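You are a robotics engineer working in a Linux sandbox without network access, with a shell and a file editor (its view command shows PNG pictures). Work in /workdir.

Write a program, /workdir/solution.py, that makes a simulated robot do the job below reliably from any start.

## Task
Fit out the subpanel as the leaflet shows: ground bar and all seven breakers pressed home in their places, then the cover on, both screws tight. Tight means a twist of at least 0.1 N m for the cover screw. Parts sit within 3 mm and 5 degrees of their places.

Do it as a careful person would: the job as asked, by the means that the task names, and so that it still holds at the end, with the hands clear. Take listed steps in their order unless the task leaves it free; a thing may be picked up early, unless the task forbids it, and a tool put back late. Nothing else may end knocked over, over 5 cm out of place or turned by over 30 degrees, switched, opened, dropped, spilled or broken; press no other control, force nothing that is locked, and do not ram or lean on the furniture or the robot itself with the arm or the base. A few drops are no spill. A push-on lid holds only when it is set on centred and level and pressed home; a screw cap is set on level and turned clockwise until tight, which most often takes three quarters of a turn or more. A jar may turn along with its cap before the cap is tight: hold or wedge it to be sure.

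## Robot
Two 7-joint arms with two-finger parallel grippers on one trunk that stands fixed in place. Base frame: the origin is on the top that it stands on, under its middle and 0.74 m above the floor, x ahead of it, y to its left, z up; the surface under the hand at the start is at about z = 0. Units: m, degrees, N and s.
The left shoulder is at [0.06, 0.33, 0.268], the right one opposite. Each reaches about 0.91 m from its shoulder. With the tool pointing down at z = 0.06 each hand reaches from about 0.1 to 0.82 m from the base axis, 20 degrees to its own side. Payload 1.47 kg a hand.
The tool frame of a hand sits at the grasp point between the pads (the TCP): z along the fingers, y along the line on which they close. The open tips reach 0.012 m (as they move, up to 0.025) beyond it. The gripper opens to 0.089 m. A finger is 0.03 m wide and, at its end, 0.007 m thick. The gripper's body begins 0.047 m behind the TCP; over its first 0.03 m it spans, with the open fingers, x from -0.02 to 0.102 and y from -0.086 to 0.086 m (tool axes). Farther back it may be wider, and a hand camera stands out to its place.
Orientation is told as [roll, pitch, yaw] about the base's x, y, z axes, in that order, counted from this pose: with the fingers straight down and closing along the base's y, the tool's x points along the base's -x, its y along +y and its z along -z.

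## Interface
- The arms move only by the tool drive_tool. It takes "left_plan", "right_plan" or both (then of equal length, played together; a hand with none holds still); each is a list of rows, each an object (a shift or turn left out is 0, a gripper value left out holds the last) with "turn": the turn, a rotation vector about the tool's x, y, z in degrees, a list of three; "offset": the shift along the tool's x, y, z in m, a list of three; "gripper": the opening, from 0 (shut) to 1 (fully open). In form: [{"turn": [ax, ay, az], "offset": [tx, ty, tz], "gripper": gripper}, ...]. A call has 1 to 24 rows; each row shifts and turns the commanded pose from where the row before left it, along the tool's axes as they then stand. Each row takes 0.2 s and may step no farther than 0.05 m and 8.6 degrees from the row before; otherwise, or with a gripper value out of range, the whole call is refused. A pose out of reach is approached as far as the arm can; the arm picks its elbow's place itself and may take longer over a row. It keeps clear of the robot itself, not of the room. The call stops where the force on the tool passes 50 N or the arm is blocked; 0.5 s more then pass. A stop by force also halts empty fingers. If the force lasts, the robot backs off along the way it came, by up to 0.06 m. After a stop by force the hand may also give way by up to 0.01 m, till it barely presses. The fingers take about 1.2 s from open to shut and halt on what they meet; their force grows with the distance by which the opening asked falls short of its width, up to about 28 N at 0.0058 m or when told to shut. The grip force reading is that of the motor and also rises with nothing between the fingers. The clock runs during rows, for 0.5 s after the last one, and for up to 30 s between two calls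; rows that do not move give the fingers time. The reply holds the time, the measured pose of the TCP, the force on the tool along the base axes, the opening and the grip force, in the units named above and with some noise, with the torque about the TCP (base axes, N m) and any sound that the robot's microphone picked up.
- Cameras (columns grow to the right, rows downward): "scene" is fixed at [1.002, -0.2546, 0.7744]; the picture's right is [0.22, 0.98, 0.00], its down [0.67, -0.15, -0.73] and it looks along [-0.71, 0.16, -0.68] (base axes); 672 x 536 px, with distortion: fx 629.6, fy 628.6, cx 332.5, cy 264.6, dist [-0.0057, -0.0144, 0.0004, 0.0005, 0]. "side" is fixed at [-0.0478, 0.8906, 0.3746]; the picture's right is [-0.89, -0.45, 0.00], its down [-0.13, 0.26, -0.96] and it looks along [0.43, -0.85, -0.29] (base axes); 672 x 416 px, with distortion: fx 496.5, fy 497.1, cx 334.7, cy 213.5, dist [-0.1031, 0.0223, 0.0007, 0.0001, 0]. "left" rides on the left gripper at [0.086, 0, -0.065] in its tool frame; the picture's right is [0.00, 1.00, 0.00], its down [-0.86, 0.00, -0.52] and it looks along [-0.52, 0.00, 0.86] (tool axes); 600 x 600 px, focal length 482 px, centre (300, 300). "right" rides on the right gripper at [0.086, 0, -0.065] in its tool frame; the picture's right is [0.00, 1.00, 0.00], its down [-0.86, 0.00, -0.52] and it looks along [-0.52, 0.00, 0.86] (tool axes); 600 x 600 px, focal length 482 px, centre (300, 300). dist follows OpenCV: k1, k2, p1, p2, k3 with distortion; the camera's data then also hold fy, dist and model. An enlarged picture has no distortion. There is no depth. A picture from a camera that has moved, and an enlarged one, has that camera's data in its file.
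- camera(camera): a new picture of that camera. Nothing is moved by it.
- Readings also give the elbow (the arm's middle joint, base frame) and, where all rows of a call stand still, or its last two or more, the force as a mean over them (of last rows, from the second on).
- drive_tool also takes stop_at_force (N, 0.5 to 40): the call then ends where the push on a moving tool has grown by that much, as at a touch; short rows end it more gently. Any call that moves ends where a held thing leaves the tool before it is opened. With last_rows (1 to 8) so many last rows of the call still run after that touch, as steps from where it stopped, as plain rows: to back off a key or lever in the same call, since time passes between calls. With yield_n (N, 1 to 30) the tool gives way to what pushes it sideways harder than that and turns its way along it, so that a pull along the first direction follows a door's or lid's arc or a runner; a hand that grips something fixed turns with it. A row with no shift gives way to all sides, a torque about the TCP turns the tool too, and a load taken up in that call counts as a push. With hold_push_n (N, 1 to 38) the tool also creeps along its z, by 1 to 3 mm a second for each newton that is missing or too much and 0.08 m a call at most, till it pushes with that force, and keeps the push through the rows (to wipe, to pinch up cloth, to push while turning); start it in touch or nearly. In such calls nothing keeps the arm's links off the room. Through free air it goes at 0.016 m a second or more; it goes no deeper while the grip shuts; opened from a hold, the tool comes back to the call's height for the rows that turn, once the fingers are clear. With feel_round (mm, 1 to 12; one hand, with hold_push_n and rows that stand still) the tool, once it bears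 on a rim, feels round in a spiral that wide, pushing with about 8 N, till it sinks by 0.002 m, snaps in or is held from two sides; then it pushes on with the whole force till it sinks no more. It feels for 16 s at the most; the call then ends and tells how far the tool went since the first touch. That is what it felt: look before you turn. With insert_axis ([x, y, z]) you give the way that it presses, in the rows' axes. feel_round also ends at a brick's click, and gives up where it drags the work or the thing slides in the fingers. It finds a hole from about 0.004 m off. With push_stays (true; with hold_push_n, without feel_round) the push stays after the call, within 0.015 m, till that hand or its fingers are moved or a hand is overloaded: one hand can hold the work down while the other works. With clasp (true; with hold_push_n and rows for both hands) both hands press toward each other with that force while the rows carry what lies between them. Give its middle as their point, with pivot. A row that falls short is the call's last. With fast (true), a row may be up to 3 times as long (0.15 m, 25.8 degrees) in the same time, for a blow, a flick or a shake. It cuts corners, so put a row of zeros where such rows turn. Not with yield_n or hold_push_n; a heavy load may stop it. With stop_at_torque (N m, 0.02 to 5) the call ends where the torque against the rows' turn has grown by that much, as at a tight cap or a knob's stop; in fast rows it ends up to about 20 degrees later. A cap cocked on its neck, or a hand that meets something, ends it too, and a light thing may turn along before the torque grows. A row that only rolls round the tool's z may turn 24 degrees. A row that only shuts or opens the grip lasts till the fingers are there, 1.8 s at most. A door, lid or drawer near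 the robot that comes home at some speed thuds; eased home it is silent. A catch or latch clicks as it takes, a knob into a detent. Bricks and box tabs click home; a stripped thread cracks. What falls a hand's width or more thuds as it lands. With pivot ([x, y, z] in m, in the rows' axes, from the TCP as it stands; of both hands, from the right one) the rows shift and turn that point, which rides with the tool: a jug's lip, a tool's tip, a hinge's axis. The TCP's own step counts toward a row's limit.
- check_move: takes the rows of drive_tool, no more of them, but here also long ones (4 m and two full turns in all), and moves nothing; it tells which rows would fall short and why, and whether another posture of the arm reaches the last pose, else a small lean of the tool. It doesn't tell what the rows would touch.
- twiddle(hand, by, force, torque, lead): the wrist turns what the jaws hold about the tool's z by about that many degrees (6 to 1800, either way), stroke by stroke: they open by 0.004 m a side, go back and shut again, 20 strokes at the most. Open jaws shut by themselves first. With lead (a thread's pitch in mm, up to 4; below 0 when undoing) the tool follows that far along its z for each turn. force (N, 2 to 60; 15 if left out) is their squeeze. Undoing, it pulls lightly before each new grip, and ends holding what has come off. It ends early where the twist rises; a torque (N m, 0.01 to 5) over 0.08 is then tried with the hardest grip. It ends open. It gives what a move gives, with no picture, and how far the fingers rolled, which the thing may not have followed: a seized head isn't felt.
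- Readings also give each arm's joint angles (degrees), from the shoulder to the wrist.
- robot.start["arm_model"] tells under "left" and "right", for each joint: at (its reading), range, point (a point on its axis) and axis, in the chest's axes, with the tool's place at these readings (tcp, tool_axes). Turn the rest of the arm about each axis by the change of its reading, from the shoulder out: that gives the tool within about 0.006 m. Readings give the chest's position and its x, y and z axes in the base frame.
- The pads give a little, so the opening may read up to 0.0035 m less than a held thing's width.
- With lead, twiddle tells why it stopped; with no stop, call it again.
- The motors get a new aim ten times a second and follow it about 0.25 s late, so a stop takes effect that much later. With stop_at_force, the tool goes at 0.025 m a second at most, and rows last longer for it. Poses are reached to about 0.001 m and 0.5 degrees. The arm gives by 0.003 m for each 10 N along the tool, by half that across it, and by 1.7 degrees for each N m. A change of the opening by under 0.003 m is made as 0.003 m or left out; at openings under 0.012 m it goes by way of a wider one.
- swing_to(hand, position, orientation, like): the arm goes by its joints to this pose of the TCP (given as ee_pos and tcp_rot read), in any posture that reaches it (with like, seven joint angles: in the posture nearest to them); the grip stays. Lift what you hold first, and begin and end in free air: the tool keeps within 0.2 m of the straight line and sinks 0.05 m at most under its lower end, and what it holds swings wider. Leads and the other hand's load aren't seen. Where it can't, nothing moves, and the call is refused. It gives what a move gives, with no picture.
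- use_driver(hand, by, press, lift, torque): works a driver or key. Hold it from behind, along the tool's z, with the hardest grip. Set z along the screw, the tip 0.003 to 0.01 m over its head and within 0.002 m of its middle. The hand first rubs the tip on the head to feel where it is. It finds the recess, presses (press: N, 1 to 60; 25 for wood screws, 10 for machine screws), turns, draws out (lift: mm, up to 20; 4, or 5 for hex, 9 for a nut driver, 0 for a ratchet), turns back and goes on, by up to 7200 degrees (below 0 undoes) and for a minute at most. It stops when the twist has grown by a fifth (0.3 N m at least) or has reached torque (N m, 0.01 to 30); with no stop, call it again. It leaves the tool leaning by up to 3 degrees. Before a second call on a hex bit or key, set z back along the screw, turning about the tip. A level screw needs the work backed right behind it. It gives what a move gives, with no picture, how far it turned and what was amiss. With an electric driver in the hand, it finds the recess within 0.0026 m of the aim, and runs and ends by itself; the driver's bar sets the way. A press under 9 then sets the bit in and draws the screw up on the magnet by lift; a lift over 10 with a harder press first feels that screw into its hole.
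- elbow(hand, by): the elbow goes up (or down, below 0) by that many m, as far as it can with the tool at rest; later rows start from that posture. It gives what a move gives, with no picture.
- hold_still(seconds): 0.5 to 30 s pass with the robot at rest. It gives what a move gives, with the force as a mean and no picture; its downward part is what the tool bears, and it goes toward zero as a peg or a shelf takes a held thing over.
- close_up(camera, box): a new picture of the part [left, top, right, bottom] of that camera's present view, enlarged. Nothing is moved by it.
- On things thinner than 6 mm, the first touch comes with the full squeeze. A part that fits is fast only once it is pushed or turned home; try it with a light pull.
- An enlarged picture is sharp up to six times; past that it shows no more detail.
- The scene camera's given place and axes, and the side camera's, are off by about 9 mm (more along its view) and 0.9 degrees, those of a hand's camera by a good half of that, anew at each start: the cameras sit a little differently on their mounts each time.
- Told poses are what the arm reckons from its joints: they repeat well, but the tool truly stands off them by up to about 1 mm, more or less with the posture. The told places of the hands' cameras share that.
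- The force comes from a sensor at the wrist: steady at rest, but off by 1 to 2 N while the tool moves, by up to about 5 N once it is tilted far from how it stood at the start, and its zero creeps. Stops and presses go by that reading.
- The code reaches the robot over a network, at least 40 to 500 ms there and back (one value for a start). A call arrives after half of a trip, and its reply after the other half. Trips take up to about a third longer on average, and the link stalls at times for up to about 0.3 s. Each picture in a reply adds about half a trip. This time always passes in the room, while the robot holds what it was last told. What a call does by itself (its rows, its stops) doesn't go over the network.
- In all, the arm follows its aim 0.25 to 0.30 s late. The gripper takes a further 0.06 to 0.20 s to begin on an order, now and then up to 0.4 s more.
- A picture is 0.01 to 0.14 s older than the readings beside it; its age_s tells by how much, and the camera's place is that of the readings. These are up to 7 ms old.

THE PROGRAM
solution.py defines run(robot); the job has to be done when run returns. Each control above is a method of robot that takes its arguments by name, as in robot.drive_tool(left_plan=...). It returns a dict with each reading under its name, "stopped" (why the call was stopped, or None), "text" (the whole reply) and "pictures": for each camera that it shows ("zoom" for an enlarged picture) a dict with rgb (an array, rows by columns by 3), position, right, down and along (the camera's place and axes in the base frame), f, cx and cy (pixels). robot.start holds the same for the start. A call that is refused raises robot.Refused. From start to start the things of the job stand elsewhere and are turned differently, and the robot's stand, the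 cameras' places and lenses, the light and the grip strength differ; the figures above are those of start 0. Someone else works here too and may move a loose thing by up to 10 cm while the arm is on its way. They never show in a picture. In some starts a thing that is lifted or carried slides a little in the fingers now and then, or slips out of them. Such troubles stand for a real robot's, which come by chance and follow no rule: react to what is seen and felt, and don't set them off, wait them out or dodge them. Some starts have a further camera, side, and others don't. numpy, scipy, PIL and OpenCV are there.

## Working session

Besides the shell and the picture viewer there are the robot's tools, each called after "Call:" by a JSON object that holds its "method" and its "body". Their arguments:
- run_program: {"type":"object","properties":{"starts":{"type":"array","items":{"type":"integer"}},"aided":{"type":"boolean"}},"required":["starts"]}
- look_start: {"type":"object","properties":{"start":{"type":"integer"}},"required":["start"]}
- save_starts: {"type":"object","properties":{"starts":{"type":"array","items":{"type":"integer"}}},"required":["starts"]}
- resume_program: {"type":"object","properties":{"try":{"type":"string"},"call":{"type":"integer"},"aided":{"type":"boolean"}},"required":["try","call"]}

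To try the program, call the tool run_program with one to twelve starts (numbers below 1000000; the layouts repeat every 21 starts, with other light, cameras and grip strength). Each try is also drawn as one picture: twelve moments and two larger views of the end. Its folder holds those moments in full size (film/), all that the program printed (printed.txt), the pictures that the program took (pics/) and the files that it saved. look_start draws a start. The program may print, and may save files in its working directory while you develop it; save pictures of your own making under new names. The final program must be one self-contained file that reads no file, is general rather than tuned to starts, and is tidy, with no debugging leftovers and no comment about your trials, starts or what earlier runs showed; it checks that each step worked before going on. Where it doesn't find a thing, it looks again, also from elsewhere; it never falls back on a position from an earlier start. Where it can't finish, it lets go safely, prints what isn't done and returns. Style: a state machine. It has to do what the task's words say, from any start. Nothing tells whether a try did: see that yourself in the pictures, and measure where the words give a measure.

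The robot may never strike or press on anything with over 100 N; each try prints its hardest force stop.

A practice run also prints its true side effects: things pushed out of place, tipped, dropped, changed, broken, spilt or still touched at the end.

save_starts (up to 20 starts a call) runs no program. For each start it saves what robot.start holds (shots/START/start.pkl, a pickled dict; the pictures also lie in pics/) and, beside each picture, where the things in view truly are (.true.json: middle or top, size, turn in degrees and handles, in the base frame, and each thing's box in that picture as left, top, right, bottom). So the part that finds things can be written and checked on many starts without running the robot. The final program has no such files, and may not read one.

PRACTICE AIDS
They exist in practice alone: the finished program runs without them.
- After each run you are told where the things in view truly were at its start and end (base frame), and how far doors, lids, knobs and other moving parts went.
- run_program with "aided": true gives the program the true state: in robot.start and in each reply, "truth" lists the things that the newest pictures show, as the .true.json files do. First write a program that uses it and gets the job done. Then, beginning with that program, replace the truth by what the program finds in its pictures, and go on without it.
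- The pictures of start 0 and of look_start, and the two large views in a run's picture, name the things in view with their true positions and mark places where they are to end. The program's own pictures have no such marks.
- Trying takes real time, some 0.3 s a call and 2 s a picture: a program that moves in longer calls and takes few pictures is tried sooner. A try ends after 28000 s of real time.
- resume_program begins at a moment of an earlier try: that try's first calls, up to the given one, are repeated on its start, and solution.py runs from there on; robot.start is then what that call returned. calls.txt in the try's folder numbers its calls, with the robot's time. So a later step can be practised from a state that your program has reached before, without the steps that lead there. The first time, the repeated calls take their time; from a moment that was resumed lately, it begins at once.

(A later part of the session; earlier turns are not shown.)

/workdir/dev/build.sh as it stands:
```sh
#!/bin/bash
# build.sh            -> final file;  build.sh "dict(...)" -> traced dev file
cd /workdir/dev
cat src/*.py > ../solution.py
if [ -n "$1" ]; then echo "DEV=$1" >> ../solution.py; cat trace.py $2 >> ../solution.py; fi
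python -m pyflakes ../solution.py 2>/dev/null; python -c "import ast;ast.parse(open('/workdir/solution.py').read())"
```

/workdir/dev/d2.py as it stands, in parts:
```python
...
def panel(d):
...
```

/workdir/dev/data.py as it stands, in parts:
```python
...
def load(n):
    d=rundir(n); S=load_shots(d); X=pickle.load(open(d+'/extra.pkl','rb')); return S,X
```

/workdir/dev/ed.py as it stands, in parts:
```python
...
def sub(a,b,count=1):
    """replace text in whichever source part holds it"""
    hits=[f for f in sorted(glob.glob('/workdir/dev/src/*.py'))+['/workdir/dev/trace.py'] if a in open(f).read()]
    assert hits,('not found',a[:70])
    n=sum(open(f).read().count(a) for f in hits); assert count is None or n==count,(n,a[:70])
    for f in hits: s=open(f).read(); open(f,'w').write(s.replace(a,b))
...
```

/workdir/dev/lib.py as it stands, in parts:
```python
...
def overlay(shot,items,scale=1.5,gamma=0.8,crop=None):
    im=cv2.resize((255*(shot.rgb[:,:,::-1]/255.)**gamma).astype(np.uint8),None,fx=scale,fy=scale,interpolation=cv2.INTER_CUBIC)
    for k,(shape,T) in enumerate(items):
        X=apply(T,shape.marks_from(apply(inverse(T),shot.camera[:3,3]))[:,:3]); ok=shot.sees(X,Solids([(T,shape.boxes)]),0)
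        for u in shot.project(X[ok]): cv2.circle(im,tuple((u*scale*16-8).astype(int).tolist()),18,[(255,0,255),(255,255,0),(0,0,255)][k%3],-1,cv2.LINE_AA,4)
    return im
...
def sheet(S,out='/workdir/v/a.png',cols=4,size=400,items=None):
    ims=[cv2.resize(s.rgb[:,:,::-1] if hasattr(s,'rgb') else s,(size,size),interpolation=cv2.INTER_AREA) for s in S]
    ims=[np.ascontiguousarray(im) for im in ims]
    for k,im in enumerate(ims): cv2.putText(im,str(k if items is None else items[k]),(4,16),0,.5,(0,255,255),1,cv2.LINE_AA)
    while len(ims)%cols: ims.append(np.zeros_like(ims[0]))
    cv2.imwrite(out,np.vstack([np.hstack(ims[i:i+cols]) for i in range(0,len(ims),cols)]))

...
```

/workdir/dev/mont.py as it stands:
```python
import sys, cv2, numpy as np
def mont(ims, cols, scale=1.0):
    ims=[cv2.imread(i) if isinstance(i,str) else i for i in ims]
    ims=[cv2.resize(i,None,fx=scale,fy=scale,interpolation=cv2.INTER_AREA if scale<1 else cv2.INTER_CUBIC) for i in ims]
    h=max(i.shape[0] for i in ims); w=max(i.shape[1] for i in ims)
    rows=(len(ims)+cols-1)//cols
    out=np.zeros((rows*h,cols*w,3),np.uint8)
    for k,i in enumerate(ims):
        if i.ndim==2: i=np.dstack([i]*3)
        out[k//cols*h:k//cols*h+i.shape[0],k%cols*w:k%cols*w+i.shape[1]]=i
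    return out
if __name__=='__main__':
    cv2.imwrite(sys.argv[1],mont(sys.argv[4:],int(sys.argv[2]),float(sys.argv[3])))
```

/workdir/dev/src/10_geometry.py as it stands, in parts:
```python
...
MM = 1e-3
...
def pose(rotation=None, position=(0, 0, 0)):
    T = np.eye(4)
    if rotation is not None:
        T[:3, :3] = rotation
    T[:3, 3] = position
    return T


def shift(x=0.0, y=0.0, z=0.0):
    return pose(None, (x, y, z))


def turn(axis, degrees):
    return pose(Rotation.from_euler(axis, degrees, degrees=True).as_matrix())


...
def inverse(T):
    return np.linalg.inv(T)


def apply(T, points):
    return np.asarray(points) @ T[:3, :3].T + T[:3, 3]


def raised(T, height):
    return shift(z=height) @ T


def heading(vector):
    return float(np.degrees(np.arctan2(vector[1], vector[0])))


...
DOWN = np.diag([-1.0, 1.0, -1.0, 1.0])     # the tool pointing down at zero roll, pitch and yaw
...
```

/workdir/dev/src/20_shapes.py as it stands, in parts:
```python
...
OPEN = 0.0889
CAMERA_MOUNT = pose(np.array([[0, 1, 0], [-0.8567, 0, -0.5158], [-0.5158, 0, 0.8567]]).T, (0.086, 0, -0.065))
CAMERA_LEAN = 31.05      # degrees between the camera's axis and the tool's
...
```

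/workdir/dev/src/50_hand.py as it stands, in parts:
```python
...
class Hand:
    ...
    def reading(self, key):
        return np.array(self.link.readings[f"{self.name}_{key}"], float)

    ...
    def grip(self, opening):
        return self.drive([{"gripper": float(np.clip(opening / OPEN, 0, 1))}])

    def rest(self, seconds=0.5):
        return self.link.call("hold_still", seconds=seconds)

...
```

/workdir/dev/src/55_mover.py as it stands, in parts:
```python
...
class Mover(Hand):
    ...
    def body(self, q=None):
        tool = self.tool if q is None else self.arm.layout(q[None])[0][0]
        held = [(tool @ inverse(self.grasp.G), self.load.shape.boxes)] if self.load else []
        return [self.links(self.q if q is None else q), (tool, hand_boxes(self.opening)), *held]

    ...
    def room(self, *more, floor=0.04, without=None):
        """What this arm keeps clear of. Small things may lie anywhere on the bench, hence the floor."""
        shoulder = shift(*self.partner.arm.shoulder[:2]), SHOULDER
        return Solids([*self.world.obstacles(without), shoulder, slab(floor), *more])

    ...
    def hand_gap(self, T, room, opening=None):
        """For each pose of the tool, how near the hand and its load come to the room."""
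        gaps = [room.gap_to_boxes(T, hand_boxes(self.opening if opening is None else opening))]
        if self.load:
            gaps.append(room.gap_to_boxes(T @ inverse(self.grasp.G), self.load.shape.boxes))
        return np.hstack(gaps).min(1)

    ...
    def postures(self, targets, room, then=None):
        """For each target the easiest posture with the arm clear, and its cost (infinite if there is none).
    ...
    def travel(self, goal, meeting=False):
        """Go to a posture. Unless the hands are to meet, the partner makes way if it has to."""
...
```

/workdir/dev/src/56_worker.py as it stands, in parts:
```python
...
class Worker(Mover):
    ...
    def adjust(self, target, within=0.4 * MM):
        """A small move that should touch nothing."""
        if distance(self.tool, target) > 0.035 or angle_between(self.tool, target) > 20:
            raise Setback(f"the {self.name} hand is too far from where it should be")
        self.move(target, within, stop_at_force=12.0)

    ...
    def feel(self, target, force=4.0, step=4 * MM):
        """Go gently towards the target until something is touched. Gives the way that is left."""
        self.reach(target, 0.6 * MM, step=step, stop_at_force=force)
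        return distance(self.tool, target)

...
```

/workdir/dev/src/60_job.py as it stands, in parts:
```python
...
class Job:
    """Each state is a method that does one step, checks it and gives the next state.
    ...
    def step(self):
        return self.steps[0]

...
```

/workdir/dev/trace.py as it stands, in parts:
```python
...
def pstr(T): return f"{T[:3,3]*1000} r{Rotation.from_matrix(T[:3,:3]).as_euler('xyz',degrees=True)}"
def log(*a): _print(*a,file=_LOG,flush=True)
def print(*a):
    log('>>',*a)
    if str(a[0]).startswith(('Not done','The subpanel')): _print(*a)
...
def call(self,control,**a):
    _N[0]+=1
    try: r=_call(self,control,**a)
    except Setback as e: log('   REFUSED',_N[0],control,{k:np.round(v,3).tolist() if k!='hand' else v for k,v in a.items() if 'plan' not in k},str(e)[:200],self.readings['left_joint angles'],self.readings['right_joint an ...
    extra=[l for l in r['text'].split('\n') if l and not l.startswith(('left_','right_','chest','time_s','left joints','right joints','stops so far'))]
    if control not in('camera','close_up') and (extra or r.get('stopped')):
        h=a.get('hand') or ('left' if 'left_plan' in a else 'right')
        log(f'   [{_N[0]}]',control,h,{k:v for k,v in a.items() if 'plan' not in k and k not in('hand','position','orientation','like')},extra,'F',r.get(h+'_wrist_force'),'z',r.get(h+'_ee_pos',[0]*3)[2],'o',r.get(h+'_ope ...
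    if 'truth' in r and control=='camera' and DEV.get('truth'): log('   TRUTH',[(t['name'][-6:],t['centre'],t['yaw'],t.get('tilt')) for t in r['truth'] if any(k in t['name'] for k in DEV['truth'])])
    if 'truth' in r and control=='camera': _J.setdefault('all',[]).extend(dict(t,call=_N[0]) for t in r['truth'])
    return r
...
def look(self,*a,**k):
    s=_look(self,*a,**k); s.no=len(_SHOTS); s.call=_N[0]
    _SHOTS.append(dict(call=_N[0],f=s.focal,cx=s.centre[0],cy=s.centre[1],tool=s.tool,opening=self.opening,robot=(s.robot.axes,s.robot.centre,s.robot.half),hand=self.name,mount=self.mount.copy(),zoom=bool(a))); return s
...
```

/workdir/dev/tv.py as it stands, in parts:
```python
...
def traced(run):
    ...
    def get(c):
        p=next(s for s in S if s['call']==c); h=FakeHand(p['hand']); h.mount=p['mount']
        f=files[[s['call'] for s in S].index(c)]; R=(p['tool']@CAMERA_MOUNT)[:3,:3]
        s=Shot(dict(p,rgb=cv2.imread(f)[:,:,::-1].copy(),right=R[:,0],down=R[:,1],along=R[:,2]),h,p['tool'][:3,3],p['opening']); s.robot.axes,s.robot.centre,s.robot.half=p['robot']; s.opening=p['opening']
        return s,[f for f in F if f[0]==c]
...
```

```bash
cd /workdir; cat dev/tv.py dev/mv.py dev/snap.py; grep -n "TRUTH" runs/034_start21/log.txt | cut -c1-260 | sed -n 1,40p; ls runs/034_start21/pics | head -50; python - <<'E'
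import json,glob
for f in sorted(glob.glob('/workdir/shots/0/pics/*scene*.true.json')):
    for t in json.load(open(f)) if isinstance(json.load(open(f)),list) else json.load(open(f)).get('things',[]):
        if 'driver' in t['name'] or 'screw' in t['name']: print(t)
E
```

```text
"""tv.py run call [call..] : traced pictures with their fits"""
from lib import *
def traced(run):
    d=f'/workdir/runs/{run}'; S,F,tr=pickle.load(open(d+'/trace.pkl','rb')); out={}
    files=sorted(glob.glob(d+'/pics/*.png'),key=lambda f:int(os.path.basename(f).split('_')[0]))[-len(S):]
    def get(c):
        p=next(s for s in S if s['call']==c); h=FakeHand(p['hand']); h.mount=p['mount']
        f=files[[s['call'] for s in S].index(c)]; R=(p['tool']@CAMERA_MOUNT)[:3,:3]
        s=Shot(dict(p,rgb=cv2.imread(f)[:,:,::-1].copy(),right=R[:,0],down=R[:,1],along=R[:,2]),h,p['tool'][:3,3],p['opening']); s.robot.axes,s.robot.centre,s.robot.half=p['robot']; s.opening=p['opening']
        return s,[f for f in F if f[0]==c]
    return get,S,F
if __name__=='__main__':
    get,S,F=traced(sys.argv[1]); ims=[]; cs=[int(a) for a in sys.argv[2:] if a.isdigit()]; full='full' in sys.argv
    for c in cs:
        s,fs=get(c); fs={f[1]:f for f in fs[::-1]}.values()
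        sc=1200/s.size[0]; im=overlay(s,[] if 'raw' in sys.argv else [(SHAPES.get(k,SHAPES['panel']),T2) for _,k,T,T2,w in fs],sc,0.7)
        main=[f for f in fs if f[1]!='panel+' and f[1]!='panel']
        if main and not full:
            u=s.project(apply(main[0][3],corners_of(SHAPES[main[0][1]].bounds)))*sc; m=(u.min(0)+u.max(0))/2; r=int(min(max(np.ptp(u,axis=0).max()*.62,150),600)); m=np.clip(m,r,1200-r).astype(int); im=im[m[1]-r:m[1]+r,m[0]-r:m[0]+r]
        ims.append(im)
    n=len(cs); cols=min(n,3) if n<=6 else 4; sheet(ims,cols=cols,size={1:900,2:750,3:600,4:450}[cols],items=cs)
"""mv.py run:call[:k] ... pictures with the k-th (default best) fit"""
from tv import *
ims=[]; labs=[]
for a in sys.argv[1:]:
    run,c,*k=a.split(':'); run=glob.glob(f'/workdir/runs/{run}*' if '_' not in run else f'/workdir/runs/{run}')[0].split('/')[-1]
    get,S,F=traced(run); s,fs=get(int(c)); fs=[f for f in fs if f[1] in SHAPES and f[1]!='panel']
    sel=[] if k==['raw'] or not fs else [fs[int(k[0]) if k else -1]]
    im=overlay(s,[(SHAPES[f[1]],f[3]) for f in sel],900/s.size[0],0.6); ims.append(im); labs.append(a)
n=len(ims); cols=min(n,3) if n<=6 else 4; sheet(ims,cols=cols,size={1:900,2:750,3:560,4:420}[cols],items=labs)
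from tv import *
class FakeRobot:
    class Refused(Exception): pass
    def __init__(s,start): s.start=start
def job_at(run,c=None):
    d=f'/workdir/runs/{run}'; SN=pickle.load(open(d+'/snap.pkl','rb')); c=max(SN) if c is None else c
    job=Job(FakeRobot(pickle.load(open(d+'/start.pkl','rb'))))
    src=open('/workdir/dev/trace.py').read(); ns=dict(globals()); exec(src[src.index('def _restore'):src.index('_SNAP={}')],ns); ns['_restore'](job,SN[c][1])
    if 'readings' in SN[c][1]: job.hands[0].link.readings=SN[c][1]['readings']
    return job
3:   TRUTH [(' screw', [0.276, 0.065, 0.058], 150.0, 0), (' screw', [0.414, -0.184, 0.058], 164.0, 0), ('driver', [0.215, -0.126, 0.015], -76.0, 0)]
4:   TRUTH [(' screw', [0.276, 0.065, 0.058], 150.0, 0), (' screw', [0.414, -0.184, 0.058], 164.0, 0), ('driver', [0.215, -0.126, 0.015], -76.0, 0)]
5:   TRUTH [(' screw', [0.276, 0.065, 0.058], 150.0, 0), (' screw', [0.414, -0.184, 0.058], 164.0, 0), ('driver', [0.215, -0.126, 0.015], -76.0, 0)]
10:   TRUTH [(' screw', [0.276, 0.065, 0.058], 150.0, 0), (' screw', [0.414, -0.184, 0.058], 164.0, 0), ('driver', [0.215, -0.126, 0.015], -76.0, 0)]
11:   TRUTH [(' screw', [0.276, 0.065, 0.058], 150.0, 0), (' screw', [0.414, -0.184, 0.058], 164.0, 0), ('driver', [0.215, -0.126, 0.015], -76.0, 0)]
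12:   TRUTH [(' screw', [0.276, 0.065, 0.058], 150.0, 0), (' screw', [0.414, -0.184, 0.058], 164.0, 0), ('driver', [0.215, -0.126, 0.015], -76.0, 0)]
16:   TRUTH [(' screw', [0.276, 0.065, 0.058], 150.0, 0), (' screw', [0.414, -0.184, 0.058], 164.0, 0), ('driver', [0.215, -0.126, 0.015], -76.0, 0)]
18:   TRUTH [(' screw', [0.276, 0.065, 0.058], 150.0, 0), (' screw', [0.414, -0.184, 0.058], 164.0, 0), ('driver', [0.215, -0.126, 0.015], -76.0, 0)]
27:   TRUTH [(' screw', [0.276, 0.065, 0.058], 150.0, 0), (' screw', [0.414, -0.184, 0.058], 164.0, 0), ('driver', [0.214, -0.126, 0.095], -77.0, 0)]
41:   TRUTH [(' screw', [0.276, 0.065, 0.058], 150.0, 0), (' screw', [0.414, -0.184, 0.058], 164.0, 0), ('driver', [0.407, 0.211, 0.241], -81.0, 119)]
52:   TRUTH [(' screw', [0.276, 0.065, 0.058], 150.0, 0), (' screw', [0.414, -0.184, 0.058], 164.0, 0), ('driver', [0.407, 0.211, 0.241], -81.0, 119)]
70:   TRUTH [(' screw', [0.276, 0.065, 0.058], 150.0, 0), (' screw', [0.414, -0.184, 0.058], 164.0, 0), ('driver', [0.407, 0.211, 0.24], -82.0, 119)]
73:   TRUTH [(' screw', [0.276, 0.065, 0.058], 150.0, 0), (' screw', [0.414, -0.184, 0.058], 164.0, 0), ('driver', [0.287, 0.168, 0.25], 168.0, 86)]
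76:   TRUTH [(' screw', [0.276, 0.065, 0.058], 150.0, 0), (' screw', [0.414, -0.184, 0.058], 164.0, 0), ('driver', [0.287, 0.168, 0.25], 168.0, 86)]
93:   TRUTH [(' screw', [0.276, 0.065, 0.058], 150.0, 0), (' screw', [0.414, -0.184, 0.058], 164.0, 0), ('driver', [0.288, 0.168, 0.25], 167.0, 86)]
105:   TRUTH [(' screw', [0.276, 0.065, 0.058], 150.0, 0), (' screw', [0.414, -0.184, 0.058], 164.0, 0), ('driver', [0.276, 0.068, 0.25], 91.0, 87)]
122:   TRUTH [(' screw', [0.276, 0.065, 0.058], 150.0, 0), (' screw', [0.414, -0.184, 0.058], 164.0, 0), ('driver', [0.277, 0.071, 0.182], 91.0, 87)]
142:   TRUTH [(' screw', [0.276, 0.065, 0.058], 150.0, 0), (' screw', [0.414, -0.184, 0.058], 164.0, 0), ('driver', [0.277, 0.078, 0.251], 88.0, 78)]
153:   TRUTH [(' screw', [0.276, 0.065, 0.058], 150.0, 0), (' screw', [0.414, -0.184, 0.058], 164.0, 0), ('driver', [0.411, -0.198, 0.145], -94.0, 46)]
156:   TRUTH [(' screw', [0.276, 0.065, 0.058], 150.0, 0), (' screw', [0.414, -0.184, 0.058], 164.0, 0), ('driver', [0.411, -0.198, 0.145], -94.0, 46)]
174:   TRUTH [(' screw', [0.276, 0.065, 0.058], 150.0, 0), (' screw', [0.414, -0.184, 0.058], 164.0, 0), ('driver', [0.412, -0.198, 0.144], -95.0, 46)]
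185:   TRUTH [(' screw', [0.276, 0.065, 0.058], 150.0, 0), (' screw', [0.414, -0.184, 0.058], 164.0, 0), ('driver', [0.278, 0.165, 0.219], -67.0, 81)]
188:   TRUTH [(' screw', [0.276, 0.065, 0.058], 150.0, 0), (' screw', [0.414, -0.184, 0.058], 164.0, 0), ('driver', [0.278, 0.165, 0.219], -67.0, 81)]
206:   TRUTH [(' screw', [0.276, 0.065, 0.058], 150.0, 0), (' screw', [0.414, -0.184, 0.058], 164.0, 0), ('driver', [0.278, 0.165, 0.218], -67.0, 81)]
218:   TRUTH [(' screw', [0.276, 0.065, 0.058], 150.0, 0), (' screw', [0.414, -0.184, 0.058], 164.0, 0), ('driver', [0.413, -0.187, 0.247], -83.0, 86)]
235:   TRUTH [(' screw', [0.276, 0.065, 0.058], 150.0, 0), (' screw', [0.414, -0.184, 0.058], 164.0, 0), ('driver', [0.414, -0.186, 0.18], -84.0, 86)]
255:   TRUTH [(' screw', [0.276, 0.065, 0.058], 150.0, 0), (' screw', [0.414, -0.184, 0.057], -173.0, 0), ('driver', [0.414, -0.18, 0.247], 30.0, 91)]
268:   TRUTH [(' screw', [0.276, 0.065, 0.058], 150.0, 0), (' screw', [0.414, -0.184, 0.057], -173.0, 0), ('driver', [0.383, -0.205, 0.19], -92.0, 141)]
271:   TRUTH [(' screw', [0.276, 0.065, 0.058], 150.0, 0), (' screw', [0.414, -0.184, 0.057], -173.0, 0), ('driver', [0.383, -0.205, 0.19], -92.0, 141)]
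289:   TRUTH [(' screw', [0.276, 0.065, 0.058], 150.0, 0), (' screw', [0.414, -0.184, 0.057], -173.0, 0), ('driver', [0.383, -0.204, 0.189], -93.0, 141)]
300:   TRUTH [(' screw', [0.276, 0.065, 0.058], 150.0, 0), (' screw', [0.414, -0.184, 0.057], -173.0, 0), ('driver', [0.4, 0.14, 0.225], 42.0, 69)]
303:   TRUTH [(' screw', [0.276, 0.065, 0.058], 150.0, 0), (' screw', [0.414, -0.184, 0.057], -173.0, 0), ('driver', [0.4, 0.14, 0.225], 42.0, 69)]
320:   TRUTH [(' screw', [0.276, 0.065, 0.058], 150.0, 0), (' screw', [0.414, -0.184, 0.057], -173.0, 0), ('driver', [0.4, 0.139, 0.225], 42.0, 69)]
332:   TRUTH [(' screw', [0.276, 0.065, 0.058], 150.0, 0), (' screw', [0.414, -0.184, 0.057], -173.0, 0), ('driver', [0.215, -0.125, 0.098], -77.0, 5)]
349:   TRUTH [(' screw', [0.276, 0.065, 0.058], 150.0, 0), (' screw', [0.414, -0.184, 0.057], -173.0, 0), ('driver', [0.215, -0.125, 0.03], -76.0, 5)]
367:   TRUTH [(' screw', [0.276, 0.065, 0.058], 150.0, 0), (' screw', [0.414, -0.184, 0.057], -173.0, 0), ('driver', [0.215, -0.124, 0.015], -77.0, 0)]
739_zoom.json
739_zoom.png
741_left.json
741_left.png
745_right.json
745_right.png
747_right.json
747_right.png
749_right.json
749_right.png
753_left.json
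753_left.png
755_left.json
755_left.png
756_left.json
756_left.png
760_left.json
760_left.png
766_left.json
766_left.png
777_left.json
777_left.png
778_right.json
778_right.png
785_right.json
785_right.png
790_right.json
790_right.png
791_left.json
791_left.png
798_left.json
798_left.png
801_left.json
801_left.png
805_left.json
805_left.png
810_left.json
810_left.png
815_left.json
815_left.png
816_right.json
816_right.png
823_right.json
823_right.png
829_right.json
829_right.png
830_left.json
830_left.png
837_left.json
837_left.png
{'name': 'cover screw', 'centre': [0.475, 0.036, 0.004], 'size': [0.011, 0.011, 0.024], 'yaw': -5.0, 'tilt': 81, 'foot_top_z': [-0.004, 0.012], 'box': [442, 365, 453, 372]}
{'name': 'cover screw', 'centre': [0.261, 0.107, 0.004], 'size': [0.011, 0.011, 0.024], 'yaw': 39.0, 'tilt': 81, 'foot_top_z': [-0.003, 0.011], 'box': [435, 264, 448, 274]}
{'name': 'subpanel screwdriver', 'centre': [0.215, -0.126, 0.015], 'size': [0.204, 0.034, 0.031], 'yaw': -76.0, 'tilt': 0, 'foot_top_z': [0.0, 0.031], 'handles': [[0.201, -0.072, 0.015]], 'box': [254, 241, 361, 289]}
{'name': 'screw block', 'centre': [0.208, 0.068, 0.007], 'size': [0.09, 0.032, 0.014], 'yaw': -90.0, 'tilt': 0, 'foot_top_z': [0.0, 0.014], 'box': [386, 240, 439, 258]}
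```

```bash
cd /workdir/dev; python mv.py 034_start21:748:0 034_start21:787:0 034_start21:694:raw 034_start21:741:raw; sed -n 1,60p lib.py
```

```text
"""dev loader: execs the source parts into one namespace"""
import glob,os,sys,pickle
sys.path.insert(0,'/workdir/dev')
for _f in sorted(glob.glob('/workdir/dev/src/*.py')):
    exec(compile(open(_f).read(),_f,'exec'))
from mont import mont
LEAFLET_LEAN=29.8
np.set_printoptions(suppress=True,linewidth=200,precision=2)
class FakeHand:
    def __init__(s,name): s.name=name; s.mount=CAMERA_MOUNT.copy()
def overlay(shot,items,scale=1.5,gamma=0.8,crop=None):
    im=cv2.resize((255*(shot.rgb[:,:,::-1]/255.)**gamma).astype(np.uint8),None,fx=scale,fy=scale,interpolation=cv2.INTER_CUBIC)
    for k,(shape,T) in enumerate(items):
        X=apply(T,shape.marks_from(apply(inverse(T),shot.camera[:3,3]))[:,:3]); ok=shot.sees(X,Solids([(T,shape.boxes)]),0)
        for u in shot.project(X[ok]): cv2.circle(im,tuple((u*scale*16-8).astype(int).tolist()),18,[(255,0,255),(255,255,0),(0,0,255)][k%3],-1,cv2.LINE_AA,4)
    return im
def wire(im,shot,T,boxes,scale=1.5,col=(0,255,0)):
    for b in boxes:
        u=shot.project(apply(T,corners_of(b)))*scale
        for i,j in itertools.combinations(range(8),2):
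            if i^j in(1,2,4): cv2.line(im,tuple(u[i].astype(int).tolist()),tuple(u[j].astype(int).tolist()),col,1,cv2.LINE_AA)
    return im
def pstr(T): return f"{T[:3,3]*1000} rpy{Rotation.from_matrix(T[:3,:3]).as_euler('xyz',degrees=True)}"
def view_pose(target,dist,yaw,tilt=0):
    C=shift(*target)@turn('z',yaw)@turn('y',31.05-tilt)@DOWN@pose(CAMERA_MOUNT[:3,:3])@shift(z=-dist)
    return C@inverse(CAMERA_MOUNT)
def best_q(h,T):
    out=[]
    for sw in(0,.5,-.5,1,-1,1.5,-1.5):
        q,ok=h.arm.solve(T[None],h.arm.seeds(T[None],sw))
        if ok[0]: out.append((h.arm.strain(q)[0]+0.02*np.abs(q[0]-h.q).sum(),q[0]))
    c,q=min(out,key=lambda a:a[0],default=(np.inf,None)); return q if np.isfinite(c) else None
def go(h,T):
    q=best_q(h,T)
    if q is None: print('NO POSTURE',pstr(T)); return False
    try: s=h.swing(q)
    except Setback as e: print(e); return False
    if s or np.abs(h.q-q).max()>0.3: print(h.name,'go',s,'dq',np.degrees(h.q-q),'q',np.degrees(h.q).round(0))
    return True
def brief(h,r,tag=''):
    extra=[l for l in r['text'].split('\n') if not l.startswith(('left_','right_','chest','time_s','left joints','right joints'))]
    print(tag,'t',r.get('time_s'),pstr(h.tool@DOWN),'F',h.reading('wrist_force'),'M',h.reading('torque'),'open',h.opening,h.reading('gripper_force'),extra)
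SHOTS=[]
_look=Hand.look
def _l(self,*a,**k):
    s=_look(self,*a,**k); SHOTS.append(dict(rgb=s.rgb,f=s.focal,cx=s.centre[0],cy=s.centre[1],tool=s.tool,opening=self.opening,robot=(s.robot.axes,s.robot.centre,s.robot.half),hand=self.name,mount=self.mount.copy(),t=self.link.readings['time_s'])); return s
Hand.look=_l
def save_shots(): pickle.dump(SHOTS,open('shots.pkl','wb'))
def load_shots(d,last_mount=True):
    P=pickle.load(open(d+'/shots.pkl','rb')); H={h:FakeHand(h) for h in('left','right')}; out=[]
    for p in P:
        if last_mount: H[p['hand']].mount=p['mount']
        R=(p['tool']@CAMERA_MOUNT)[:3,:3]
        out.append(Shot(dict(p,right=R[:,0],down=R[:,1],along=R[:,2]),H[p['hand']],p['tool'][:3,3],p['opening']))
        if 'robot' in p: out[-1].robot.axes,out[-1].robot.centre,out[-1].robot.half=p['robot']
    return out

def calib_views(h,P,az):
    shots=[]
    for tg,d,yaw,tilt in [((0,0,0),.40,180,0),((0,-.07,0),.36,200,-10),((-.015,.06,0),.34,180,25),((0,0,0),.36,90,-5),((0,0,0),.34,-100,35)]:
```

View /workdir/v/a.png

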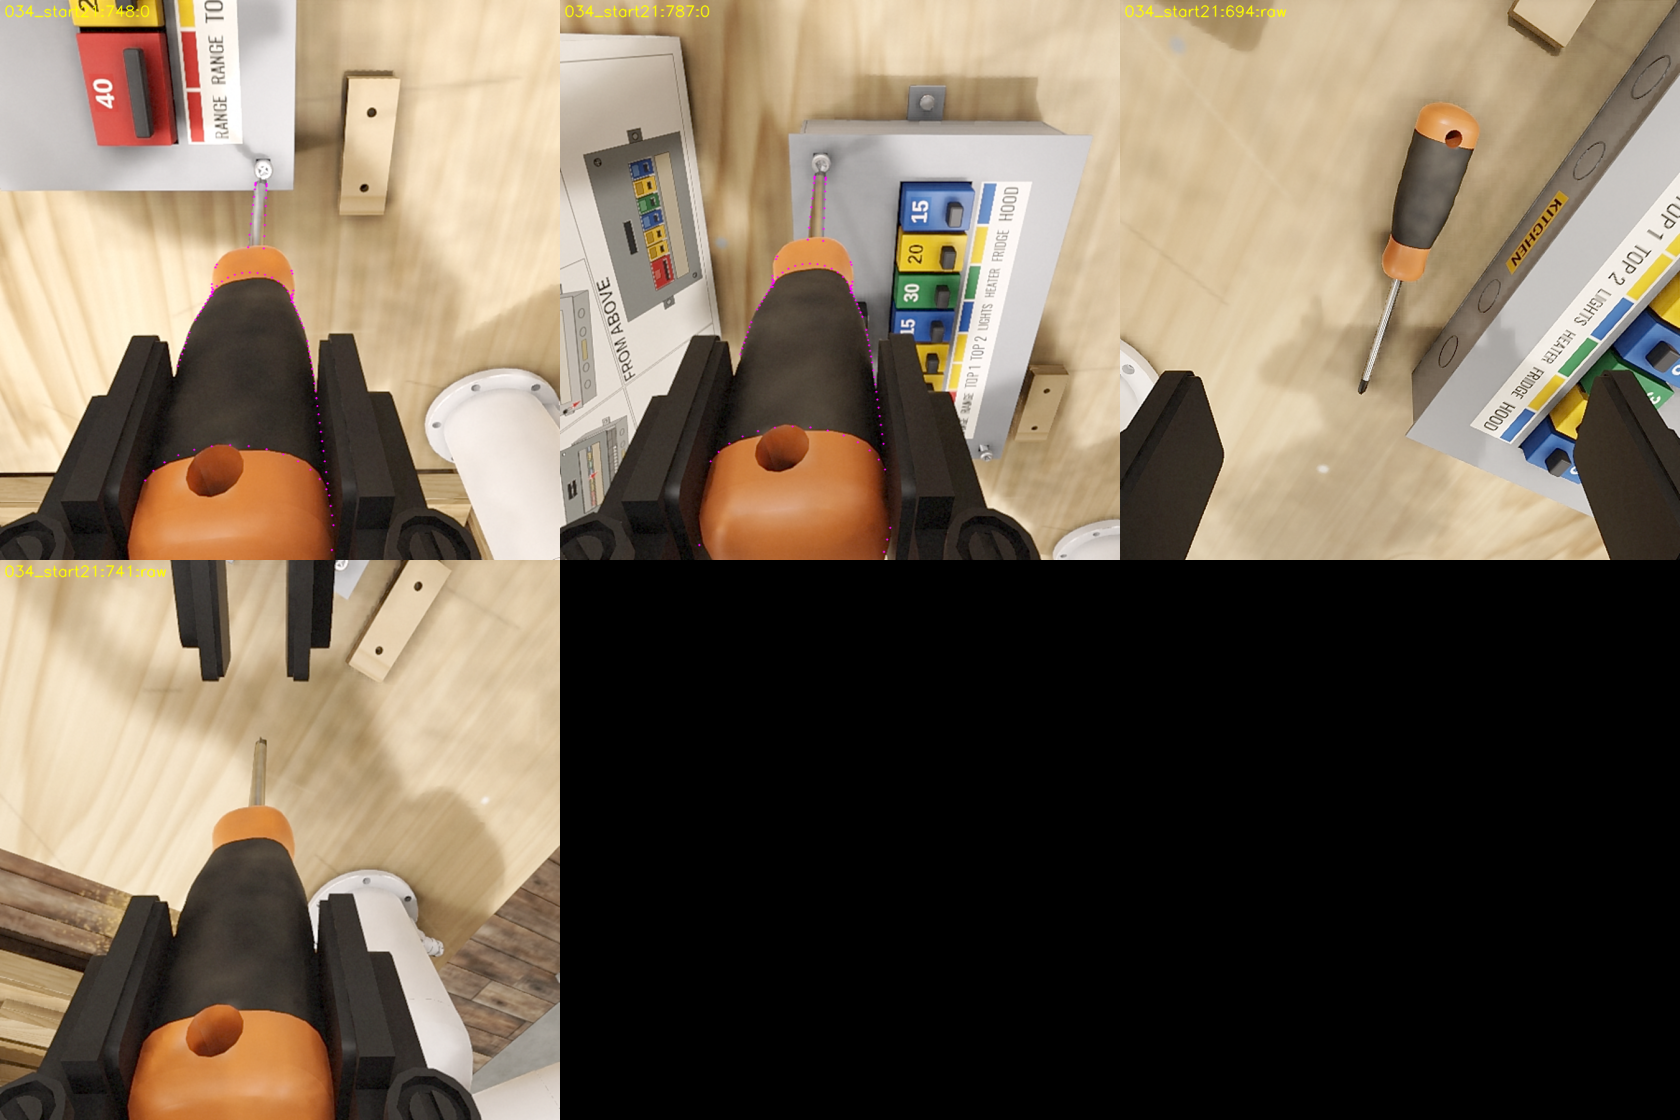

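```bash
cd /workdir; grep -n "use_driver" runs/034_start21/calls.txt | cut -c1-200; sed -n '680,690p;744,753p' runs/034_start21/calls.txt | cut -c1-160; wc -l runs/034_start21/calls.txt; cat dev/src/59_survey.py; cat dev/ed.py; sed -n 1,200p dev/src/10_geometry.py | grep -n "^def \|^class \|^[A-Z]"
```

```text
750:750 1338.3 s use_driver
789:789 1451.8 s use_driver
680 1165.3 s swing_to
681 1167.0 s swing_to
682 1168.7 s swing_to
683 1170.2 s swing_to
684 1170.3 s close_up
685 1174.3 s swing_to
686 1174.4 s camera
687 1177.4 s swing_to
688 1180.1 s swing_to
689 1182.9 s swing_to
690 1183.1 s camera
744 1294.5 s drive_tool
745 1298.6 s drive_tool
746 1299.5 s drive_tool
747 1299.7 s camera
748 1301.2 s drive_tool
749 1302.1 s drive_tool
750 1338.3 s use_driver
751 1341.6 s drive_tool
752 1342.6 s camera
753 1344.5 s drive_tool
842 runs/034_start21/calls.txt
# ------------------------------------------------------------------------------------------------
# Looking round
# ------------------------------------------------------------------------------------------------

def go_and_see(hands, target, away, **options):
    """Bring the camera that gets there best to a view of the target. Gives its hand, or None."""
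    for hand in hands:
        if hand.opening < 0.07:
            hand.grip(OPEN)
    views = [(*hand.viewpoint(np.asarray(target, float), away, **options), hand) for hand in hands]
    for cost, posture, hand in sorted(views, key=lambda view: view[0]):
        with contextlib.suppress(Refusal):
            if np.isfinite(cost):
                hand.travel(posture)
                return hand
    return None


def view_of(hands, target, away, **options):
    """The same, from farther off if need be."""
    return go_and_see(hands, target, away, **options) or go_and_see(hands, target, away + 0.1, **options)


def views_round(hands, target, away, span=None):
    """Up to three pictures of a place from well apart; with a `span`, enlarged to that width."""
    shots, yaws = [], np.arange(0, 360, 30)
    for slanting in (True, True, True, False):
        options = {"slants": (25, 15, 35), "yaws": yaws} if slanting else {"slants": (0, -15, 45)}
        hand = len(shots) < 3 and view_of(hands, target, away, **options)
        if hand:
            shots.append(hand.look(target, span) if span else hand.look())
            yaws = yaws[np.cos(np.radians(yaws + 90 - heading(hand.tool[:3, 1]))) < 0.3]
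    return shots


class Survey:
    """Pictures of the work area, each taken where most is still unseen, beginning near `first`."""

    def __init__(self, world, hands, first=None):
        self.world, self.hands, self.shots = world, hands, []
        low, high = world.work_area()
        grid = np.mgrid[low[0]:high[0]:0.03, low[1]:high[1]:0.03].reshape(2, -1).T
        self.points = np.c_[grid, np.full(len(grid), 4 * MM)]
        self.near = np.abs(grid[:, None] - grid).max(-1) < 0.2
        self.need = np.ones(len(grid))
        if first is not None:
            self.need += 20 * (np.linalg.norm(grid - first[:2], axis=1) < 0.13)

    def extend(self):
        """Take the next picture. False once there is no more to see."""
        blockers = Solids(self.world.blockers())
        above = self.points + np.arange(0, 0.27, 0.03)[:, None, None] * (0, 0, 1)
        self.need[blockers.gap_to_points(above).min(0) < 8 * MM] = 0
        while True:
            gain = self.near @ self.need
            if gain.max() < 6:
                return False
            group = self.near[gain.argmax()] & (self.need > 0)
            target = np.average(self.points[group], axis=0, weights=self.need[group])
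            self.need[group] *= 0.4
            hand = go_and_see(self.hands, target, 0.45, wanted=self.points[group])
            if hand:
                self.shots.append(hand.look())
                self.need[self.shots[-1].sees(self.points, blockers, 25)] = 0
                return True


CALIBRATION_VIEWS = (((0, 0, 0), 0.40, 180, 0), ((0, -0.07, 0), 0.36, 200, -10), ((-0.015, 0.06, 0), 0.34, 180, 25),
                     ((0, 0, 0), 0.36, 90, -5), ((0, 0, 0), 0.34, -100, 35))       # target, distance, yaw, slant


def views_of_panel(hand):
    """Pictures of the panel from different sides, slants and distances."""
    panel, shots = hand.world.panel.T, []
    ahead = heading(panel[:3, 3] - hand.arm.shoulder)
    for target, away, yaw, slant in CALIBRATION_VIEWS:
        if go_and_see([hand], apply(panel, target), away, slants=slant + np.array([0, 12, -12, 24]),
                      yaws=ahead + yaw + np.array([0, 15, -15])):
            shots.append(hand.look())
    return shots


import glob
def sub(a,b,count=1):
    """replace text in whichever source part holds it"""
    hits=[f for f in sorted(glob.glob('/workdir/dev/src/*.py'))+['/workdir/dev/trace.py'] if a in open(f).read()]
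    assert hits,('not found',a[:70])
    n=sum(open(f).read().count(a) for f in hits); assert count is None or n==count,(n,a[:70])
    for f in hits: s=open(f).read(); open(f,'w').write(s.replace(a,b))
def block(start,end,new):
    """replace from start up to (not including) end"""
    hits=[f for f in sorted(glob.glob('/workdir/dev/src/*.py')) if start in open(f).read()]; assert len(hits)==1,(hits,start)
    s=open(hits[0]).read(); assert s.count(start)==1,start; i=s.index(start); j=s.index(end,i+len(start)) if end else len(s); open(hits[0],'w').write(s[:i]+new+s[j:])
11:MM = 1e-3
18:def pose(rotation=None, position=(0, 0, 0)):
26:def shift(x=0.0, y=0.0, z=0.0):
30:def turn(axis, degrees):
34:def nudge(step):
39:def inverse(T):
43:def apply(T, points):
47:def raised(T, height):
51:def heading(vector):
55:def angle_between(A, B):
60:def distance(A, B):
64:def tilt_of(T):
69:def between(A, B, share):
75:DOWN = np.diag([-1.0, 1.0, -1.0, 1.0])     # the tool pointing down at zero roll, pitch and yaw
76:CORNERS = np.array(list(itertools.product((0, 1), repeat=3)))
79:def box_mm(x0, x1, y0, y1, z0, z1):
83:def corners_of(boxes):
89:class Solids:
```

```bash
cd /workdir/dev; python - <<'E'
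from ed import *
sub("    except Setback as e: log('   REFUSED',_N[0],","    except Setback as e: _N[0]-=1; log('   REFUSED',_N[0],")
E
cat > exp.py <<'E'

def side_view(hand,target,yaws,away=.2,slants=(70,60,50)):
    ch=list(itertools.product(yaws,slants))
    cams=np.array([shift(*target)@turn('z',y)@turn('y',CAMERA_LEAN-s)@DOWN@pose(CAMERA_MOUNT[:3,:3])@shift(z=-away) for y,s in ch])
    tools=cams@inverse(CAMERA_MOUNT); room=hand.room(*hand.partner.body())
    q,c=hand.postures(tools,room); c[hand.hand_gap(tools,room,OPEN)<.02]=np.inf
    c+=np.array([(70-s)/10 for y,s in ch])
    log('   side_view',ch[c.argmin()],c.min())
    if not np.isfinite(c.min()): return None
    hand.travel(q[c.argmin()],meeting=True); return ch[c.argmin()][0]
def upright(T): return shift(*T[:3,3])@turn('z',heading(T[:3,1])-90)@DOWN
def state_x(self):
    hand=self.seating.hand; P=hand.partner; W=self.world
    head=apply(W.panel.T@self.step.seat,(0,0,0)); tip=inverse(hand.grasp.G)[:3,3]; log('   tip in tool',tip*1000,pstr(inverse(hand.grasp.G)),'tool',pstr(hand.tool))
    U=upright(hand.tool); U[:3,3]=0
    def at(p): return shift(*np.array(p)-apply(U,tip))@U
    hand.grip(0); log('   opening',hand.opening)
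    hand.adjust(at(head+(0,0,.018))); hand.adjust(at(head+(.016,0,.018))); hand.adjust(at(head+(.016,0,.004)))
    hand.look(apply(hand.tool,tip),.04)
    hand.feel(at(head+(.016,0,-.012)),2.0,1*MM); hand.rest(.5); log('   touch',pstr(hand.tool),apply(hand.tool,tip)*1000,hand.reading('wrist_force'),hand.reading('torque'))
    hand.look(apply(hand.tool,tip),.04); hand.look()
    P.grip(OPEN); yaws=np.arange(0,360,15)
    for k in range(2):
        y=side_view(P,apply(hand.tool,tip)+(0,0,.03),yaws)
        if y is None: break
        P.look(); P.look(apply(hand.tool,tip),.04); yaws=yaws[np.abs(np.cos(np.radians(yaws-y)))<.6]
    hand.adjust(raised(hand.tool,.016)); hand.adjust(at(head+(0,0,.012))); log('   over',pstr(hand.tool),apply(hand.tool,tip)*1000)
    hand.look(apply(hand.tool,tip),.04); P.look(apply(hand.tool,tip),.04)
    raise KeyboardInterrupt
Job.state_x=state_x
E
./build.sh "dict(setbacks=0,resume=('034_start21',747),state='state_x',truth=('cover screw','driver'))" exp.py
```

```text
(no output)
```

Call:
{"method": "resume_program", "body": {"try": "034_start21", "call": 746, "aided": true}}

```text
start 21: the program ran to its end; ended at 1329 s after 26 calls; force stops 0; side effects: pb driver is still touched; picture: runs/035_start21/film.png
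truly, at the start (base frame, m): steel cover middle [0.38, -0.362, 0.011], turned -92.0 degrees; red double breaker middle [0.446, 0.112, 0.027], turned -174.0 degrees; yellow breaker middle [0.346, 0.17, 0.013], turned -94.0 degrees; yellow breaker middle [0.121, 0.165, 0.013], turned 101.0 degrees; blue breaker middle [0.097, -0.103, 0.013], turned 48.0 degrees; green breaker middle [0.222, 0.183, 0.013], turned -159.0 degrees; yellow breaker middle [0.221, 0.288, 0.035], turned -74.0 degrees; blue breaker middle [0.213, 0.381, 0.013], turned -139.0 degrees; ground bar middle [0.342, 0.304, 0.006], turned 69.0 degrees; cover screw middle [0.475, 0.036, 0.004], turned -5.0 degrees; cover screw middle [0.261, 0.107, 0.004], turned 39.0 degrees; subpanel leaflet middle [0.6, -0.035, 0.133], turned -91.0 degrees; subpanel screwdriver middle [0.215, -0.126, 0.015], turned -76.0 degrees; screw block middle [0.208, 0.068, 0.007], turned -90.0 degrees
truly, at the end (base frame, m): steel cover middle [0.345, -0.06, 0.069], turned -90.0 degrees; red double breaker middle [0.345, 0.024, 0.047], turned -90.0 degrees; yellow breaker middle [0.345, -0.018, 0.047], turned -90.0 degrees; yellow breaker middle [0.345, -0.13, 0.047], turned -90.0 degrees; blue breaker middle [0.345, -0.074, 0.047], turned -90.0 degrees; green breaker middle [0.345, -0.102, 0.047], turned -90.0 degrees; yellow breaker middle [0.345, -0.046, 0.047], turned -90.0 degrees; blue breaker middle [0.345, -0.158, 0.047], turned -90.0 degrees; cover screw middle [0.276, 0.065, 0.058], turned 150.0 degrees; cover screw middle [0.414, -0.184, 0.058], turned 164.0 degrees; subpanel screwdriver middle [0.278, 0.067, 0.176], turned 90.0 degrees; screw block middle [0.208, 0.068, 0.007], turned -90.0 degrees;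 subpanel leaflet middle [0.6, -0.035, 0.133], turned -91.0 degrees
dev stop
```

```bash
cd /workdir/dev; cut -c1-250 ../runs/035_start21/log.txt | grep -v "^   line"; python - <<'E'
from tv import *
get,S,F=traced('035_start21'); print([(s['call'],s['hand'],s['zoom']) for s in S])
ims=[overlay(get(s['call'])[0],[],900/get(s['call'])[0].size[0],.7) for s in S]; sheet(ims,cols=3,size=500,items=[s['call'] for s in S])
E
```

```text
   tip in tool [ -2.8   0.4 180.2] [ -2.8   0.4 180.2] r[179.6  -1.   -0. ] tool [276.5  66.5 262.3] r[-179.5   -1.   -90.1]
   opening 0.0335
   [754] drive_tool left {'stop_at_force': 2.0} ["stopped in row 9 (left hand): the force on the tool changed by as much as was asked; the commanded pose now lies on the row's line, as far along as the tool got"] F [-1.0, -0.3, 0.3] z 0.2425 o 0.0335
   feel left left [ -0.4   0.4 -10.5] a0.2 F[-1.  -0.3  0.3]
   touch [294.   61.6 242.5] r[179.8   0.1 -90.2] [293.   64.7  62.3] [-1.1 -0.3  0.1] [ 0.  -0.1 -0. ]
   TRUTH [(' screw', [0.276, 0.065, 0.058], 150.0, 0), (' screw', [0.414, -0.184, 0.058], 164.0, 0), ('driver', [0.293, 0.067, 0.163], 98.0, 85)]
   side_view (np.int64(165), 70) 0.22296323453309885
   TRUTH [(' screw', [0.276, 0.065, 0.058], 150.0, 0), (' screw', [0.414, -0.184, 0.058], 164.0, 0), ('driver', [0.293, 0.067, 0.163], 98.0, 85)]
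   side_view (np.int64(45), 70) 1.0518081570067392
   TRUTH [(' screw', [0.276, 0.065, 0.058], 150.0, 0), (' screw', [0.414, -0.184, 0.058], 164.0, 0), ('driver', [0.293, 0.067, 0.163], 98.0, 85)]
   over [277.4  61.9 255.9] r[-179.5   -0.1  -89.8] [278.5  64.4  75.7]
[(753, 'left', True), (756, 'left', True), (757, 'left', False), (760, 'right', False), (761, 'right', True), (766, 'right', False), (767, 'right', True), (772, 'left', True), (773, 'right', True)]
```

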